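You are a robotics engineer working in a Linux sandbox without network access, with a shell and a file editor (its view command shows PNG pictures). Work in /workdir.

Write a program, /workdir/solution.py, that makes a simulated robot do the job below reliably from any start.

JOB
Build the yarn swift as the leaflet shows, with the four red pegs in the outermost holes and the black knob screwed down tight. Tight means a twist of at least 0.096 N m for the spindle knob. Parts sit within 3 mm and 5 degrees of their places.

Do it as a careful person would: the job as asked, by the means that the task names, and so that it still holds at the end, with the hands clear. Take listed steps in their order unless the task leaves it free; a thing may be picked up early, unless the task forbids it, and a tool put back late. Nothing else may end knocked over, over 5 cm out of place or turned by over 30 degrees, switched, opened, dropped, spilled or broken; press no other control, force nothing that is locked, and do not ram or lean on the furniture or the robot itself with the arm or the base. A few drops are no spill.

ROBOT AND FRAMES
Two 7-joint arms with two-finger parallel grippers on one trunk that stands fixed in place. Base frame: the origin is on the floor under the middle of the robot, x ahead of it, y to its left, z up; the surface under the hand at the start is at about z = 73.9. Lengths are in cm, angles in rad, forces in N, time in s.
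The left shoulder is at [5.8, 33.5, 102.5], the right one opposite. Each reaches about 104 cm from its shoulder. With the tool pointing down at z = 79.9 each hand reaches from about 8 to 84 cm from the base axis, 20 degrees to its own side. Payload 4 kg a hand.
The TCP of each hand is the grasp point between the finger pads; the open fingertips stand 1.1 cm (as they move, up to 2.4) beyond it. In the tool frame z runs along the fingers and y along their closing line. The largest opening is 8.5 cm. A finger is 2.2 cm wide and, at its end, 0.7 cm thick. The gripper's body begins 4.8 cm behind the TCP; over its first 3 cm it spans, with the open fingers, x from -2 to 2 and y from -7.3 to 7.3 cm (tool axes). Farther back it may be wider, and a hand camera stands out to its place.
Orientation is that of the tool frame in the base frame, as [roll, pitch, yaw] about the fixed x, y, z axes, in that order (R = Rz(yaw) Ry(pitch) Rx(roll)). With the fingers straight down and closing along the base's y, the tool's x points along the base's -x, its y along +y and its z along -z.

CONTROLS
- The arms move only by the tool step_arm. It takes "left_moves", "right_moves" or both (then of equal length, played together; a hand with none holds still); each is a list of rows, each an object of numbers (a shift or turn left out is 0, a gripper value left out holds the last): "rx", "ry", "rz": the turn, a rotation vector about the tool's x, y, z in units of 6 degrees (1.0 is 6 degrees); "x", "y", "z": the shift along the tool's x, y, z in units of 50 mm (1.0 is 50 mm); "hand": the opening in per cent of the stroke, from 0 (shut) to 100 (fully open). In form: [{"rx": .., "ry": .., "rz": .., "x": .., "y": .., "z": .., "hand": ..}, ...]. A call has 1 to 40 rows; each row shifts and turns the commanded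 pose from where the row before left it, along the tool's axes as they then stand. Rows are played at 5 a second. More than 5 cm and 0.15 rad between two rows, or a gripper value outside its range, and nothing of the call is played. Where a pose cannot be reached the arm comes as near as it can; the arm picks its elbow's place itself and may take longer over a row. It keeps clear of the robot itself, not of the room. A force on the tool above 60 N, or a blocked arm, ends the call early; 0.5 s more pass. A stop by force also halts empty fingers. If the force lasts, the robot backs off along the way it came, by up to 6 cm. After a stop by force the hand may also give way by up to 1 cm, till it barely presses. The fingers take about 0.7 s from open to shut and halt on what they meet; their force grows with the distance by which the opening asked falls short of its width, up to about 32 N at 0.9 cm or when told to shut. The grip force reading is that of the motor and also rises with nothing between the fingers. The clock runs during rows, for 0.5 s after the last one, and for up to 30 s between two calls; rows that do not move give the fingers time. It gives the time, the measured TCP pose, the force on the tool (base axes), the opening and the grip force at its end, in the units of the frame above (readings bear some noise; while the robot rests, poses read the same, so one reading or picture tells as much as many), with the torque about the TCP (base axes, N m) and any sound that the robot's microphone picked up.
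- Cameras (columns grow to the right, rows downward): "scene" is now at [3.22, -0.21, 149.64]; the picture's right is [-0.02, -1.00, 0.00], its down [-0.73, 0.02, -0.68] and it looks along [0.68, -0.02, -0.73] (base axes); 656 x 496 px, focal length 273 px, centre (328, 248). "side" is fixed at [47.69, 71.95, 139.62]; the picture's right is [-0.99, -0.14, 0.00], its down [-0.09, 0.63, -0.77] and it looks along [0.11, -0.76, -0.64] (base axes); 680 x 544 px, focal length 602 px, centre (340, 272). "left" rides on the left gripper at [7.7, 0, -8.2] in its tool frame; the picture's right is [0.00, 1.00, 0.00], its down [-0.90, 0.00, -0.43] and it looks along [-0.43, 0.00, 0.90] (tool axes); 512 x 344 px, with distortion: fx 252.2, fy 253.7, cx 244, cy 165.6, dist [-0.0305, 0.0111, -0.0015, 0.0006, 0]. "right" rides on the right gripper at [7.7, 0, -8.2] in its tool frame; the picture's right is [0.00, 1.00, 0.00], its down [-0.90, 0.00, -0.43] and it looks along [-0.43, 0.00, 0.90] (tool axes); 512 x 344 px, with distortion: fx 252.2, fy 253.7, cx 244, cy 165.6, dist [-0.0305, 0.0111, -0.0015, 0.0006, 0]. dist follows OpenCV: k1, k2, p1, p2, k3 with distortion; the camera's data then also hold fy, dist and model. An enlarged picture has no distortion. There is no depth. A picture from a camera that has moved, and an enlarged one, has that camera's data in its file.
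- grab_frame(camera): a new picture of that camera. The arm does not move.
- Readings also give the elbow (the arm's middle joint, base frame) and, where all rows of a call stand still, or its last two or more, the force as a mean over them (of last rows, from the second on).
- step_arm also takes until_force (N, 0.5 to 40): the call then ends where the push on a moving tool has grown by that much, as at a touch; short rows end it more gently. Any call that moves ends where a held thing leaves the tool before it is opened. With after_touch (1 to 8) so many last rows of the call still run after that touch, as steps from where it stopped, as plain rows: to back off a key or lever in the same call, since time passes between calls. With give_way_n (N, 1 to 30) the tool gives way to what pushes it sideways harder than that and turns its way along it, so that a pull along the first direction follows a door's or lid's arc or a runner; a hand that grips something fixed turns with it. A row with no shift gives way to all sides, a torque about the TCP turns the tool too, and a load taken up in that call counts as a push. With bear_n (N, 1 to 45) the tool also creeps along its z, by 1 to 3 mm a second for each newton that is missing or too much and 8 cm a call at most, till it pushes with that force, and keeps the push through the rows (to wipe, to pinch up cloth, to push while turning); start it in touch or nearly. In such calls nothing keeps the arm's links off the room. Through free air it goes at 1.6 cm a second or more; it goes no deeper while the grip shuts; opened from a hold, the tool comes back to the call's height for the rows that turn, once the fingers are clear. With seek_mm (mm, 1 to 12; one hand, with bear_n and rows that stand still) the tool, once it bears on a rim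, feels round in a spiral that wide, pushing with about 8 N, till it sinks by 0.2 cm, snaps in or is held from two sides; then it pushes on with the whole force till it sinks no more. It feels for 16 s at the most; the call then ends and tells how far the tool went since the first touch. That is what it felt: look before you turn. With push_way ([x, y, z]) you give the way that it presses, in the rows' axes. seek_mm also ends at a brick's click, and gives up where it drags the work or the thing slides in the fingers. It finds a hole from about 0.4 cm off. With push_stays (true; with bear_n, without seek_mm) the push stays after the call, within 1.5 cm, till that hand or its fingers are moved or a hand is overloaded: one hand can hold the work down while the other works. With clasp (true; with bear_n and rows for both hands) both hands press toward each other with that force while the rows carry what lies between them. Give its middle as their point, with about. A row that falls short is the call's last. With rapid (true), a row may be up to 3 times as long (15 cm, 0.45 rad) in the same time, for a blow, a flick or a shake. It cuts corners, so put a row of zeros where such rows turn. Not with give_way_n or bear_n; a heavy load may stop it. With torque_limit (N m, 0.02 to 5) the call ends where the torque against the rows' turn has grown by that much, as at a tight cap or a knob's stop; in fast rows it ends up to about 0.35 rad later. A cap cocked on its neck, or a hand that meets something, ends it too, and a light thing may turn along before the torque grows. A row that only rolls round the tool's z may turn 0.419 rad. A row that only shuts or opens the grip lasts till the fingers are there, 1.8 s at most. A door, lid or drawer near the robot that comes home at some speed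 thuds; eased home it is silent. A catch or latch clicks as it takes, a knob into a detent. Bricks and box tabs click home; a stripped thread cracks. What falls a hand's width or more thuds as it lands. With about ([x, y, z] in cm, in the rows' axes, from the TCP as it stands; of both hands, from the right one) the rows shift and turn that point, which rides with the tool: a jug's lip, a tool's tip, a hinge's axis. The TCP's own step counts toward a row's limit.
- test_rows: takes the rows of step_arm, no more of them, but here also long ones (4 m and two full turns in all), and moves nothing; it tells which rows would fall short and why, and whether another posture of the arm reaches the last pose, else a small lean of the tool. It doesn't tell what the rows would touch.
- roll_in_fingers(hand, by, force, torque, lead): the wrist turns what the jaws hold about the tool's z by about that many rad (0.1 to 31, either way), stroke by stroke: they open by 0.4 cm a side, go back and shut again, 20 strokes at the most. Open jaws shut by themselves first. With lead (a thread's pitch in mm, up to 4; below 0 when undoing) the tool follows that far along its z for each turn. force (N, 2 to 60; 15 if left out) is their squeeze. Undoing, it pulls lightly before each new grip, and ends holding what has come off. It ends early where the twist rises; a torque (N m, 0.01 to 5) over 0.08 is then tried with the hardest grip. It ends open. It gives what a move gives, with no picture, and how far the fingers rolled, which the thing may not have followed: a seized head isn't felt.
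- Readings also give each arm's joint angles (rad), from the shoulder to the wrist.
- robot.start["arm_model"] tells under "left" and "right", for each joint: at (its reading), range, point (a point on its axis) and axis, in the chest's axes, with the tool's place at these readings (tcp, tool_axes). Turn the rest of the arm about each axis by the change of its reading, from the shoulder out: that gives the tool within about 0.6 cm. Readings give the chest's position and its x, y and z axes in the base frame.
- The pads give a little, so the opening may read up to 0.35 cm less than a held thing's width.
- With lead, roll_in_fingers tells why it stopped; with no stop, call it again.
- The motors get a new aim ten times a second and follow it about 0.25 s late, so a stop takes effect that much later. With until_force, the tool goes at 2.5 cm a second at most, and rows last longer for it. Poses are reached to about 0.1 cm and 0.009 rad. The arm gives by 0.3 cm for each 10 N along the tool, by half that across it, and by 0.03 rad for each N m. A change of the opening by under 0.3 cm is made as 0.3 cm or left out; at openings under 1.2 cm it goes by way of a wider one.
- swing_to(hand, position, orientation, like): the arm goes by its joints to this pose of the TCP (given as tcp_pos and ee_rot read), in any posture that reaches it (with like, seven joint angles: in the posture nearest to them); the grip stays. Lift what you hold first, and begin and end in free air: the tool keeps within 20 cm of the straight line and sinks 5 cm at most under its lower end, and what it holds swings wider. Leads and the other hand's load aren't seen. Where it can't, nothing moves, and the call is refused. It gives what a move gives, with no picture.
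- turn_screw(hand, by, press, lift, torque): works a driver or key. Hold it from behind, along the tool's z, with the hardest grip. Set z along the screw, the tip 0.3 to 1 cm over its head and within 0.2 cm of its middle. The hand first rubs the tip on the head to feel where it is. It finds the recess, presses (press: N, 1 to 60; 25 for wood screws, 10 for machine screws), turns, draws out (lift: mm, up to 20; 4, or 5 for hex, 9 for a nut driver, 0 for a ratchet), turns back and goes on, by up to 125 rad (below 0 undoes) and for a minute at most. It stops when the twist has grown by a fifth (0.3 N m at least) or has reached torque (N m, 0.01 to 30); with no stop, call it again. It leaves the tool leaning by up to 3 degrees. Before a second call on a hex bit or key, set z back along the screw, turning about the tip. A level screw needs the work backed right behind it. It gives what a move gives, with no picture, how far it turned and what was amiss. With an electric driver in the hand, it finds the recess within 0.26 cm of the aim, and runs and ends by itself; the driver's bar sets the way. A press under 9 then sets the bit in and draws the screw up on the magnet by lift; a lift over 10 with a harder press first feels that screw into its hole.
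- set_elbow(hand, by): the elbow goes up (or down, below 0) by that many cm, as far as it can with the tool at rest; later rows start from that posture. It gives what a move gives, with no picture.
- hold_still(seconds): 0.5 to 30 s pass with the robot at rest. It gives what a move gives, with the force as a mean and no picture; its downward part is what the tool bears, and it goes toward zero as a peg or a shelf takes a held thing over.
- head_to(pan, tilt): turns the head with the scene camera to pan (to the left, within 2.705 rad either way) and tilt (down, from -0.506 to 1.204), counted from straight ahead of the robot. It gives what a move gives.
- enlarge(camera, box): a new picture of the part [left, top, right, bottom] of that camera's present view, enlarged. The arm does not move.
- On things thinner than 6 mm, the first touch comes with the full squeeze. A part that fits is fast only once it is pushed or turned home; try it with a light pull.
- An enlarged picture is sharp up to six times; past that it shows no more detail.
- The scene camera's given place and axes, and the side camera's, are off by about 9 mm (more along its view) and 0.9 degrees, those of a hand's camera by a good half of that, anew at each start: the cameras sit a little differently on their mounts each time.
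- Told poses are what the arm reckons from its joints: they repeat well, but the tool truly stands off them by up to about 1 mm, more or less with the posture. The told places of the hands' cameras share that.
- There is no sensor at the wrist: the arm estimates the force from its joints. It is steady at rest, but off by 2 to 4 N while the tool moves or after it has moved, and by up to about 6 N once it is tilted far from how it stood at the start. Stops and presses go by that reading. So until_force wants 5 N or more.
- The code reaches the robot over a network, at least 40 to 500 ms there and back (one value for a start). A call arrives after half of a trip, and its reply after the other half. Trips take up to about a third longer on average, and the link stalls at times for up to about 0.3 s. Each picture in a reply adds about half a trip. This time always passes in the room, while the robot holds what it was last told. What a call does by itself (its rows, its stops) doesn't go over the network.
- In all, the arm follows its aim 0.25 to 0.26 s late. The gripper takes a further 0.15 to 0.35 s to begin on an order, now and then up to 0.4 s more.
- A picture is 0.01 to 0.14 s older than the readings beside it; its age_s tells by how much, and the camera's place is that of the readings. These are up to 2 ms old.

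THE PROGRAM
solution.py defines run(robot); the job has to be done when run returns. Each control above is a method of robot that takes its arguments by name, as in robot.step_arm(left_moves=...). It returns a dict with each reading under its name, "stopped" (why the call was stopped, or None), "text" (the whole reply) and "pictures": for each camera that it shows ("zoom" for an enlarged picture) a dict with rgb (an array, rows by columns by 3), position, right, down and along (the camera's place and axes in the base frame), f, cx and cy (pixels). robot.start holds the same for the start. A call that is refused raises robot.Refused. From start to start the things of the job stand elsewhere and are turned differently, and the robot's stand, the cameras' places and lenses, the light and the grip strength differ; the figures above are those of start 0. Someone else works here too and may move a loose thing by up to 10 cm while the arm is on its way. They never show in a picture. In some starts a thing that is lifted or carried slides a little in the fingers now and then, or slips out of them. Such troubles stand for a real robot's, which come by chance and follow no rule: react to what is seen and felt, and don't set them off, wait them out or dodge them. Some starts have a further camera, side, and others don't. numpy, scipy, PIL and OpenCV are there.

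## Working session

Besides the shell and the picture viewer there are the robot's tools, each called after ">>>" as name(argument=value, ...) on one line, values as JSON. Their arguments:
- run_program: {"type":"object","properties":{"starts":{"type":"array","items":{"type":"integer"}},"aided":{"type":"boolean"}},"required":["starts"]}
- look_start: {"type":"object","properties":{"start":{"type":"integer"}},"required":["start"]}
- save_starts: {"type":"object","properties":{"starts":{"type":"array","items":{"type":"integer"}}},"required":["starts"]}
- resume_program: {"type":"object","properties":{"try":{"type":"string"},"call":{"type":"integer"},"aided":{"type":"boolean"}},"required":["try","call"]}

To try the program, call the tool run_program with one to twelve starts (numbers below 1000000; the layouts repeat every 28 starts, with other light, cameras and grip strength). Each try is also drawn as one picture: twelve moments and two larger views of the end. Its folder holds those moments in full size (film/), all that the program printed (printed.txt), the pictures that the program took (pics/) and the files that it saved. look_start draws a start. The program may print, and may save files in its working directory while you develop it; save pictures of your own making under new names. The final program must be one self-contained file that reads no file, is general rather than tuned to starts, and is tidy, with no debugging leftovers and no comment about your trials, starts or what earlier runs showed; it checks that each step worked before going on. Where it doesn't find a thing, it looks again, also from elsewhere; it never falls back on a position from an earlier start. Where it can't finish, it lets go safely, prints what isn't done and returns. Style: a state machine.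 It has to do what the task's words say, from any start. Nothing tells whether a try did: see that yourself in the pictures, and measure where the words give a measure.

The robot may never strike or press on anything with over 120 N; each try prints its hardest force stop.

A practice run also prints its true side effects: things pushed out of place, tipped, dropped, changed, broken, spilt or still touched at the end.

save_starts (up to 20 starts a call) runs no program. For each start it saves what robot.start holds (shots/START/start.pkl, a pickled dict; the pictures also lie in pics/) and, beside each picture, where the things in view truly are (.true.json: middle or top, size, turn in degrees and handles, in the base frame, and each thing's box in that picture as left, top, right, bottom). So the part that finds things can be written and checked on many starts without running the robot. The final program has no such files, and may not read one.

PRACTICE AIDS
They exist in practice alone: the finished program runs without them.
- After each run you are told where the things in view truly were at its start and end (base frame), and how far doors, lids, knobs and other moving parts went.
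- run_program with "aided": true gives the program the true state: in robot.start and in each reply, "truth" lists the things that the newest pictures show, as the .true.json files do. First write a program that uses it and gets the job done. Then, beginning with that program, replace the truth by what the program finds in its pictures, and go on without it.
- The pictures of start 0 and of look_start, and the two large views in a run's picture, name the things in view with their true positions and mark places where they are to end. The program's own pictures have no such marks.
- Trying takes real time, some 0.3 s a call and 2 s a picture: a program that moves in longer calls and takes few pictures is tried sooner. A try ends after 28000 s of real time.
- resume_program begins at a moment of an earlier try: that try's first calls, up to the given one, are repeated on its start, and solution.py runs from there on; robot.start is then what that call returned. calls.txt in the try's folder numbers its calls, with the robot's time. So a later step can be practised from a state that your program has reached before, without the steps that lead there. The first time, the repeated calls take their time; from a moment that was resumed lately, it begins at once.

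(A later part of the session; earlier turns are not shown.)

>>> run_program(starts=[224,226,229,232,233,234,236,237,238,240,242,243])

```text
start 224: the program ran to its end; ended at 1016 s after 791 calls; force stops 0; side effects: none; picture: runs/043_start224/film.png
truly, at the start (base frame, cm): swift foot middle [67.4, -1.4, 78.0], turned -96.0 degrees; bearing collar middle [60.8, -29.8, 75.3], turned -61.0 degrees; pale swift arm middle [50.0, 12.4, 75.4], turned 82.0 degrees; dark swift arm middle [53.6, -18.7, 75.4], turned -96.0 degrees; red swift peg middle [68.8, 33.0, 79.0], turned -96.0 degrees; red swift peg middle [74.5, 32.4, 79.0], turned -96.0 degrees; red swift peg middle [68.2, 27.3, 79.0], turned -96.0 degrees; red swift peg middle [73.9, 26.7, 79.0], turned -96.0 degrees; spindle knob middle [58.3, -34.8, 75.9], turned -104.0 degrees; green project tray middle [61.4, -0.8, 74.9], turned -96.0 degrees
truly, at the end (base frame, cm): swift foot middle [61.3, 9.8, 78.0], turned -110.0 degrees; bearing collar middle [61.3, 9.8, 77.6], turned -75.0 degrees; pale swift arm middle [61.3, 9.8, 79.2], turned 108.0 degrees; dark swift arm middle [61.3, 9.8, 79.2], turned -163.0 degrees; red swift peg middle [43.0, 4.0, 83.1], turned -156.0 degrees; red swift peg middle [67.1, -8.5, 83.1], turned -96.0 degrees; red swift peg middle [79.5, 15.4, 83.1], turned -106.0 degrees; red swift peg middle [55.6, 28.0, 83.1], turned -95.0 degrees; spindle knob middle [61.3, 9.8, 81.6], turned 174.0 degrees
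The yarn swift is built.

start 226: the program ran to its end; ended at 1097 s after 922 calls; force stops 0; side effects: none; picture: runs/043_start226/film.png
truly, at the start (base frame, cm): swift foot middle [65.1, -15.0, 78.9], turned -95.0 degrees; bearing collar middle [63.6, -41.2, 76.1], turned -52.0 degrees; pale swift arm middle [48.2, 0.0, 76.2], turned -95.0 degrees; dark swift arm middle [51.4, -32.8, 76.2], turned -95.0 degrees; red swift peg middle [66.3, 20.1, 79.9], turned -95.0 degrees; red swift peg middle [72.2, 19.6, 79.9], turned -95.0 degrees; red swift peg middle [65.8, 14.3, 79.9], turned -95.0 degrees; red swift peg middle [71.6, 13.8, 79.9], turned -95.0 degrees; spindle knob middle [59.1, -50.0, 76.8], turned 87.0 degrees; green project tray middle [59.2, -14.4, 75.8], turned -95.0 degrees
truly, at the end (base frame, cm): swift foot middle [59.7, 2.0, 78.9], turned -97.0 degrees; bearing collar middle [59.7, 2.1, 78.4], turned -24.0 degrees; pale swift arm middle [59.6, 2.0, 80.1], turned -174.0 degrees; dark swift arm middle [59.6, 2.0, 80.1], turned -84.0 degrees; red swift peg middle [57.5, 21.4, 84.1], turned -95.0 degrees; red swift peg middle [79.0, 4.1, 84.1], turned -96.0 degrees; red swift peg middle [61.7, -17.4, 84.1], turned -96.0 degrees; red swift peg middle [40.2, -0.1, 84.1], turned -155.0 degrees; spindle knob middle [59.7, 2.0, 82.6], turned -91.0 degrees
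The yarn swift is built.

start 229: the program ran to its end; ended at 1157 s after 1010 calls; force stops 0; side effects: none; picture: runs/043_start229/film.png
truly, at the start (base frame, cm): swift foot middle [64.7, -5.7, 78.3], turned -96.0 degrees; bearing collar middle [55.9, -27.9, 75.4], turned 155.0 degrees; pale swift arm middle [48.6, 15.4, 75.5], turned -96.0 degrees; dark swift arm middle [50.5, -23.4, 75.5], turned -96.0 degrees; red swift peg middle [66.5, 29.7, 79.3], turned -96.0 degrees; red swift peg middle [72.4, 29.1, 79.3], turned -96.0 degrees; red swift peg middle [65.8, 23.9, 79.3], turned -96.0 degrees; red swift peg middle [71.7, 23.2, 79.3], turned -96.0 degrees; spindle knob middle [57.6, -42.3, 76.1], turned 30.0 degrees; green project tray middle [58.7, -5.0, 75.1], turned -96.0 degrees
truly, at the end (base frame, cm): swift foot middle [58.9, 7.1, 78.3], turned -118.0 degrees; bearing collar middle [58.9, 7.1, 77.8], turned -164.0 degrees; pale swift arm middle [58.9, 7.2, 79.5], turned -82.0 degrees; dark swift arm middle [58.9, 7.2, 79.4], turned -172.0 degrees; red swift peg middle [56.2, 26.6, 83.5], turned -135.0 degrees; red swift peg middle [39.4, 4.5, 83.5], turned -46.0 degrees; red swift peg middle [61.7, -12.3, 83.5], turned -156.0 degrees; red swift peg middle [78.3, 9.9, 83.5], turned -97.0 degrees; spindle knob middle [58.9, 7.1, 82.0], turned -58.0 degrees
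verify: the peg 1 is not seated
The yarn swift is built.

start 232: the program ran to its end; ended at 961 s after 822 calls; force stops 0; side effects: none; picture: runs/043_start232/film.png
truly, at the start (base frame, cm): swift foot middle [61.1, -3.0, 78.4], turned -90.0 degrees; bearing collar middle [64.6, -30.4, 75.7], turned 114.0 degrees; pale swift arm middle [43.6, 15.1, 75.8], turned -90.0 degrees; dark swift arm middle [49.2, -21.0, 75.8], turned -90.0 degrees; red swift peg middle [59.0, 30.3, 79.4], turned -90.0 degrees; red swift peg middle [64.5, 30.3, 79.4], turned -90.0 degrees; red swift peg middle [58.9, 24.8, 79.4], turned -90.0 degrees; red swift peg middle [64.5, 24.7, 79.4], turned -90.0 degrees; spindle knob middle [60.3, -35.8, 76.4], turned 81.0 degrees; green project tray middle [55.1, -3.0, 75.4], turned -90.0 degrees
truly, at the end (base frame, cm): swift foot middle [61.1, -3.0, 78.4], turned -104.0 degrees; bearing collar middle [61.1, -3.0, 78.0], turned 100.0 degrees; pale swift arm middle [61.1, -3.0, 79.5], turned -60.0 degrees; dark swift arm middle [61.2, -2.9, 79.5], turned -150.0 degrees; red swift peg middle [77.3, 6.3, 83.3], turned -90.0 degrees; red swift peg middle [52.0, 13.1, 83.3], turned -90.0 degrees; red swift peg middle [45.1, -12.1, 83.3], turned -161.0 degrees; red swift peg middle [70.3, -19.2, 83.3], turned -95.0 degrees; spindle knob middle [61.1, -3.0, 81.9], turned -45.0 degrees
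The yarn swift is built.

start 233: the program ran to its end; ended at 957 s after 790 calls; force stops 0; side effects: none; picture: runs/043_start233/film.png
truly, at the start (base frame, cm): swift foot middle [74.4, 14.7, 77.2], turned -87.0 degrees; bearing collar middle [73.7, -16.5, 74.4], turned 154.0 degrees; pale swift arm middle [55.2, 32.3, 74.5], turned -87.0 degrees; dark swift arm middle [63.6, -4.8, 74.5], turned -87.0 degrees; red swift peg middle [70.1, 49.2, 78.2], turned -87.0 degrees; red swift peg middle [75.9, 49.5, 78.2], turned -87.0 degrees; red swift peg middle [70.5, 43.4, 78.2], turned -87.0 degrees; red swift peg middle [76.3, 43.7, 78.2], turned -87.0 degrees; spindle knob middle [71.8, -10.6, 75.1], turned 107.0 degrees
truly, at the end (base frame, cm): swift foot middle [66.7, 26.2, 77.2], turned -112.0 degrees; bearing collar middle [66.7, 26.1, 76.7], turned 135.0 degrees; pale swift arm middle [66.7, 26.2, 78.4], turned -74.0 degrees; dark swift arm middle [66.7, 26.2, 78.3], turned 16.0 degrees; red swift peg middle [48.1, 21.0, 82.3], turned -86.0 degrees; red swift peg middle [71.9, 7.7, 82.3], turned -86.0 degrees; red swift peg middle [85.2, 31.3, 82.3], turned -86.0 degrees; red swift peg middle [61.5, 44.8, 82.3], turned -86.0 degrees; spindle knob middle [66.7, 26.2, 80.8], turned -10.0 degrees
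The yarn swift is built.

start 234: the program ran to its end; ended at 1200 s after 891 calls; force stops 0; side effects: none; picture: runs/043_start234/film.png
truly, at the start (base frame, cm): swift foot middle [70.5, -3.6, 78.0], turned -94.0 degrees; bearing collar middle [66.3, -39.3, 75.3], turned -164.0 degrees; pale swift arm middle [54.3, 15.9, 75.4], turned -94.0 degrees; dark swift arm middle [57.4, -20.8, 75.4], turned -94.0 degrees; red swift peg middle [70.8, 30.0, 78.9], turned -94.0 degrees; red swift peg middle [76.4, 29.6, 78.9], turned -94.0 degrees; red swift peg middle [70.4, 24.4, 78.9], turned -94.0 degrees; red swift peg middle [75.9, 24.0, 78.9], turned -94.0 degrees; spindle knob middle [72.4, -34.9, 75.9], turned 28.0 degrees; green project tray middle [64.5, -3.1, 75.0], turned -94.0 degrees
truly, at the end (base frame, cm): swift foot middle [63.9, 8.5, 78.0], turned -141.0 degrees; bearing collar middle [63.9, 8.5, 77.5], turned -153.0 degrees; pale swift arm middle [63.9, 8.4, 79.1], turned -79.0 degrees; dark swift arm middle [63.9, 8.4, 79.1], turned -171.0 degrees; red swift peg middle [45.5, 5.5, 82.9], turned -149.0 degrees; red swift peg middle [82.2, 11.4, 82.9], turned -67.0 degrees; red swift peg middle [60.2, 26.7, 82.9], turned -96.0 degrees; red swift peg middle [67.5, -9.8, 82.9], turned -69.0 degrees; spindle knob middle [63.9, 8.5, 81.5], turned 32.0 degrees
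fetch: the hand met something above the peg 2
fetch: the hand met something above the peg 2
The yarn swift is built.

start 236: the program ran to its end; ended at 1608 s after 1345 calls; force stops 0; side effects: none; picture: runs/043_start236/film.png
truly, at the start (base frame, cm): swift foot middle [76.6, 15.4, 78.6], turned -82.0 degrees; bearing collar middle [76.8, -16.6, 75.9], turned -14.0 degrees; pale swift arm middle [56.1, 31.3, 76.0], turned -82.0 degrees; dark swift arm middle [67.5, -4.8, 76.0], turned -82.0 degrees; red swift peg middle [69.4, 49.3, 79.6], turned -82.0 degrees; red swift peg middle [75.1, 50.1, 79.6], turned -82.0 degrees; red swift peg middle [70.3, 43.6, 79.6], turned -82.0 degrees; red swift peg middle [76.0, 44.4, 79.6], turned -82.0 degrees; spindle knob middle [73.2, -10.5, 76.5], turned 112.0 degrees
truly, at the end (base frame, cm): swift foot middle [67.6, 26.2, 78.6], turned -95.0 degrees; bearing collar middle [67.6, 26.2, 78.2], turned -45.0 degrees; pale swift arm middle [67.7, 26.1, 79.8], turned -105.0 degrees; dark swift arm middle [67.6, 26.1, 79.8], turned -14.0 degrees; red swift peg middle [49.0, 30.6, 83.7], turned -131.0 degrees; red swift peg middle [86.3, 21.6, 83.7], turned -125.0 degrees; red swift peg middle [72.5, 44.7, 83.7], turned 7.0 degrees; red swift peg middle [62.7, 7.6, 83.7], turned -126.0 degrees; spindle knob middle [67.6, 26.2, 82.3], turned 1.0 degrees
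verify: the dark is not seen clearly
verify: the peg 1 is not seated
line_up: the hand cannot set the peg 4 down
set_down: the hand cannot set the peg 4 down
The yarn swift is built.

start 237: the program ran to its end; ended at 1172 s after 784 calls; force stops 0; side effects: none; picture: runs/043_start237/film.png
truly, at the start (base frame, cm): swift foot middle [74.9, 20.9, 78.0], turned -78.0 degrees; bearing collar middle [77.1, -10.5, 75.1], turned 98.0 degrees; pale swift arm middle [53.0, 36.0, 75.2], turned -78.0 degrees; dark swift arm middle [67.0, -0.5, 75.2], turned -78.0 degrees; red swift peg middle [65.6, 55.4, 79.0], turned -78.0 degrees; red swift peg middle [71.4, 56.6, 79.0], turned -78.0 degrees; red swift peg middle [66.8, 49.6, 79.0], turned -78.0 degrees; red swift peg middle [72.6, 50.8, 79.0], turned -78.0 degrees; spindle knob middle [81.8, -5.4, 75.8], turned -54.0 degrees
truly, at the end (base frame, cm): swift foot middle [65.6, 31.1, 78.0], turned -85.0 degrees; bearing collar middle [65.6, 31.1, 77.5], turned 93.0 degrees; pale swift arm middle [65.6, 31.1, 79.2], turned -49.0 degrees; dark swift arm middle [65.6, 31.1, 79.2], turned 41.0 degrees; red swift peg middle [80.6, 44.1, 83.2], turned -78.0 degrees; red swift peg middle [78.6, 16.1, 83.3], turned -79.0 degrees; red swift peg middle [50.7, 18.2, 83.2], turned -78.0 degrees; red swift peg middle [52.7, 46.2, 83.3], turned -78.0 degrees; spindle knob middle [65.6, 31.1, 81.7], turned -50.0 degrees
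The yarn swift is built.

start 238: the program ran to its end; ended at 1245 s after 793 calls; force stops 0; side effects: none; picture: runs/043_start238/film.png
truly, at the start (base frame, cm): swift foot middle [64.4, 6.3, 78.4], turned -87.0 degrees; bearing collar middle [65.2, -16.9, 75.7], turned 122.0 degrees; pale swift arm middle [45.4, 24.0, 75.8], turned -87.0 degrees; dark swift arm middle [53.5, -13.1, 75.8], turned -87.0 degrees; red swift peg middle [60.3, 40.7, 79.4], turned -87.0 degrees; red swift peg middle [66.1, 41.1, 79.4], turned -87.0 degrees; red swift peg middle [60.6, 35.0, 79.4], turned -87.0 degrees; red swift peg middle [66.4, 35.3, 79.4], turned -87.0 degrees; spindle knob middle [68.9, -27.8, 76.3], turned 14.0 degrees; green project tray middle [58.4, 6.0, 75.3], turned -87.0 degrees
truly, at the end (base frame, cm): swift foot middle [64.5, 6.3, 78.4], turned -96.0 degrees; bearing collar middle [64.5, 6.2, 78.0], turned 149.0 degrees; pale swift arm middle [64.5, 6.3, 79.6], turned -56.0 degrees; dark swift arm middle [64.5, 6.3, 79.6], turned -146.0 degrees; red swift peg middle [48.6, -4.6, 83.5], turned -140.0 degrees; red swift peg middle [75.4, -9.5, 83.6], turned -90.0 degrees; red swift peg middle [80.3, 17.1, 83.5], turned -97.0 degrees; red swift peg middle [53.6, 22.2, 83.5], turned -87.0 degrees; spindle knob middle [64.5, 6.3, 82.1], turned 60.0 degrees
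line_up: the collar is not in the hand
The yarn swift is built.

start 240: the program ran to its end; ended at 1098 s after 806 calls; force stops 0; side effects: none; picture: runs/043_start240/film.png
truly, at the start (base frame, cm): swift foot middle [63.0, 18.8, 78.3], turned -75.0 degrees; bearing collar middle [66.8, -16.5, 75.5], turned 149.0 degrees; pale swift arm middle [40.2, 32.8, 75.6], turned -75.0 degrees; dark swift arm middle [56.2, -3.0, 75.6], turned -75.0 degrees; red swift peg middle [51.8, 52.9, 79.4], turned -75.0 degrees; red swift peg middle [57.6, 54.4, 79.4], turned -75.0 degrees; red swift peg middle [53.3, 47.1, 79.4], turned -75.0 degrees; red swift peg middle [59.1, 48.7, 79.4], turned -75.0 degrees; spindle knob middle [71.6, -3.2, 76.2], turned 150.0 degrees; green project tray middle [57.2, 17.3, 75.1], turned -75.0 degrees
truly, at the end (base frame, cm): swift foot middle [62.9, 18.9, 78.3], turned -80.0 degrees; bearing collar middle [62.9, 18.9, 77.9], turned -158.0 degrees; pale swift arm middle [62.9, 18.9, 79.5], turned -37.0 degrees; dark swift arm middle [62.9, 19.0, 79.5], turned 53.0 degrees; red swift peg middle [74.9, 34.9, 83.6], turned -75.0 degrees; red swift peg middle [78.7, 6.9, 83.6], turned -75.0 degrees; red swift peg middle [51.0, 3.1, 83.6], turned -127.0 degrees; red swift peg middle [47.0, 31.1, 83.6], turned -75.0 degrees; spindle knob middle [62.9, 18.9, 82.1], turned -157.0 degrees
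fetch: the collar is not in the hand
The yarn swift is built.

start 242: the program ran to its end; ended at 1587 s after 1238 calls; force stops 0; side effects: wj peg3 on the floor; picture: runs/043_start242/film.png
truly, at the start (base frame, cm): swift foot middle [70.6, 16.8, 77.3], turned -78.0 degrees; bearing collar middle [77.2, -4.8, 74.6], turned -54.0 degrees; pale swift arm middle [49.1, 31.2, 74.7], turned -78.0 degrees; dark swift arm middle [63.0, -3.9, 74.7], turned -78.0 degrees; red swift peg middle [61.2, 50.0, 78.3], turned -78.0 degrees; red swift peg middle [66.8, 51.2, 78.3], turned -78.0 degrees; red swift peg middle [62.4, 44.4, 78.3], turned -78.0 degrees; red swift peg middle [68.0, 45.6, 78.3], turned -78.0 degrees; spindle knob middle [80.7, -11.5, 75.2], turned -160.0 degrees; green project tray middle [64.8, 15.5, 74.2], turned -78.0 degrees
truly, at the end (base frame, cm): swift foot middle [70.6, 16.7, 77.3], turned -85.0 degrees; bearing collar middle [70.6, 16.8, 76.9], turned -63.0 degrees; pale swift arm middle [70.6, 16.8, 78.5], turned -51.0 degrees; dark swift arm middle [70.6, 16.7, 78.5], turned 39.0 degrees; red swift peg middle [96.8, 22.4, 74.1], turned 7.0 degrees; red swift peg middle [66.8, 51.2, 78.3], turned -78.0 degrees; red swift peg middle [33.3, -8.3, 0.1], turned 121.0 degrees; red swift peg middle [71.5, 29.3, 78.1], turned -86.0 degrees; spindle knob middle [70.6, 16.7, 80.9], turned -133.0 degrees
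verify: the peg 1 is not seated
fetch: the peg 1 is not where it was
survey: not found: peg 1
line_up: the dark is not seen clearly
verify: the peg 2 is not seated
survey: not found: peg 4
survey: not found: peg 4
survey: not found: peg 4
survey: not found: peg 4
survey: not found: peg 4
survey: not found: peg 4
survey: not found: peg 4
survey: not found: peg 4
survey: not found: peg 4
survey: not found: peg 4
survey: not found: peg 4
survey: not found: peg 4
survey: not found: peg 4
survey: not found: peg 4
survey: not found: peg 4
survey: not found: peg 4
survey: not found: peg 4
survey: not found: peg 4
survey: not found: peg 4
survey: not found: peg 4
survey: not found: peg 4
Not done: seating the peg 1, seating the peg 2, seating the peg 3, seating the peg 4

start 243: the program ran to its end; ended at 1271 s after 955 calls; force stops 0; side effects: none; picture: runs/043_start243/film.png
truly, at the start (base frame, cm): swift foot middle [71.6, 10.6, 79.0], turned -81.0 degrees; bearing collar middle [80.5, -22.4, 76.1], turned -111.0 degrees; pale swift arm middle [50.5, 26.6, 76.2], turned -81.0 degrees; dark swift arm middle [62.8, -10.2, 76.2], turned -81.0 degrees; red swift peg middle [63.9, 45.2, 80.0], turned -81.0 degrees; red swift peg middle [69.8, 46.1, 80.0], turned -81.0 degrees; red swift peg middle [64.9, 39.4, 80.0], turned -81.0 degrees; red swift peg middle [70.7, 40.3, 80.0], turned -81.0 degrees; spindle knob middle [58.3, -14.4, 76.8], turned 78.0 degrees; green project tray middle [65.7, 9.7, 75.8], turned -81.0 degrees
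truly, at the end (base frame, cm): swift foot middle [62.6, 21.2, 79.0], turned -98.0 degrees; bearing collar middle [62.6, 21.2, 78.5], turned -74.0 degrees; pale swift arm middle [62.6, 21.3, 80.2], turned -68.0 degrees; dark swift arm middle [62.6, 21.3, 80.1], turned 22.0 degrees; red swift peg middle [80.8, 28.7, 84.2], turned -82.0 degrees; red swift peg middle [70.1, 3.1, 84.2], turned -81.0 degrees; red swift peg middle [44.4, 13.8, 84.2], turned -81.0 degrees; red swift peg middle [55.1, 39.4, 84.2], turned -81.0 degrees; spindle knob middle [62.6, 21.2, 82.7], turned 35.0 degrees
fetch: the collar is not in the hand
The yarn swift is built.
```

```bash
cd /workdir; ls; ls dev; ls -d */043_* 2>/dev/null
```

```text
__pycache__
dev
pics
runs
shots
solution.py
src
start0
_all.py
_resume.py
_s.py
_t.py
_u.py
base.py
c1.py
c2.py
c2sum.py
c3.py
c4.py
cache
cal_010_start1.pkl
cal_010_start10.pkl
cal_010_start12.pkl
cal_010_start13.pkl
cal_010_start2.pkl
cal_010_start7.pkl
cal_012_start11.pkl
cal_012_start14.pkl
cal_012_start15.pkl
cal_012_start16.pkl
cal_012_start17.pkl
cal_012_start19.pkl
cal_012_start3.pkl
cal_012_start4.pkl
cal_012_start5.pkl
cal_012_start6.pkl
cal_012_start8.pkl
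cal_012_start9.pkl
cal_013_start0.pkl
cal_013_start3.pkl
cal_013_start8.pkl
cmd.py
col.pkl
col.py
col2.py
cy2.pkl
cy2.py
cyc.py
debug.py
dk.py
dk.txt
e1.py
e10.py
e11.py
e2.py
e3.py
e4.py
e5.py
e6.py
e7.py
e8.py
e9.py
ed.py
f.py
fits_016_start3.pkl
fits_016_start9.pkl
gv.py
h.py
jj.py
joints.npy
k1.py
k2.py
k3.py
lay.py
lg.py
list.py
lu.py
m.png
m0.png
m1.png
mc.py
mc2.py
mc3.py
mk.sh
mont.py
p1.py
pic.py
plot.py
prof.py
prof.txt
ps.py
pt.py
r1.py
rel.py
res.py
resid.py
seq.py
sl.py
sl.txt
solution_043.py
src_016
src_021
src_023
src_024
src_025
src_026
src_027
src_030
src_036
src_041
src_042
src_043
src_old
st.py
t1.py
t10.py
t11.py
t12.py
t2.py
t3.py
t4.py
t5.py
t6.py
t7.py
t8.py
t9.py
th.py
th2.py
th3.py
throws.pkl
tray0.py
tray1.py
trays.py
tt.py
v1.py
v2.py
v3.py
wholes.pkl
x1.py
x_drop.py
x_kick.py
x_kick2.py
x_release.py
x_stop.py
runs/043_start224
runs/043_start226
runs/043_start229
runs/043_start232
runs/043_start233
runs/043_start234
runs/043_start236
runs/043_start237
runs/043_start238
runs/043_start240
runs/043_start242
runs/043_start243
```

```bash
cd /workdir; for r in 229 236 242 234; do echo == $r; cat runs/043_start$r/printed.txt; ls runs/043_start$r; ls runs/043_start$r/pics | wc -l; done; head -5 runs/043_start242/calls.txt; wc -l src/*
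```

```text
== 229
verify: the peg 1 is not seated
The yarn swift is built.
calls.txt
film
film.png
pics
printed.txt
solution.py
1058
== 236
verify: the dark is not seen clearly
verify: the peg 1 is not seated
line_up: the hand cannot set the peg 4 down
set_down: the hand cannot set the peg 4 down
The yarn swift is built.
calls.txt
film
film.png
pics
printed.txt
solution.py
1260
== 242
verify: the peg 1 is not seated
fetch: the peg 1 is not where it was
survey: not found: peg 1
line_up: the dark is not seen clearly
verify: the peg 2 is not seated
survey: not found: peg 4
survey: not found: peg 4
survey: not found: peg 4
survey: not found: peg 4
survey: not found: peg 4
survey: not found: peg 4
survey: not found: peg 4
survey: not found: peg 4
survey: not found: peg 4
survey: not found: peg 4
survey: not found: peg 4
survey: not found: peg 4
survey: not found: peg 4
survey: not found: peg 4
survey: not found: peg 4
survey: not found: peg 4
survey: not found: peg 4
survey: not found: peg 4
survey: not found: peg 4
survey: not found: peg 4
survey: not found: peg 4
Not done: seating the peg 1, seating the peg 2, seating the peg 3, seating the peg 4
calls.txt
film
film.png
pics
printed.txt
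solution.py
1280
== 234
fetch: the hand met something above the peg 2
fetch: the hand met something above the peg 2
The yarn swift is built.
calls.txt
film
film.png
pics
printed.txt
solution.py
922
1 1.4 s step_arm
2 1.6 s test_rows
3 7.2 s step_arm
4 8.6 s step_arm
5 8.8 s test_rows
   127 src/a_geom.py
   276 src/b_parts.py
   188 src/c_fit.py
    44 src/d_calib.py
   290 src/e_find.py
   213 src/f_arm.py
   140 src/g_plan.py
   141 src/h_scene.py
   115 src/i_route.py
    78 src/j_watch.py
   607 src/k_job.py
  2219 total
```

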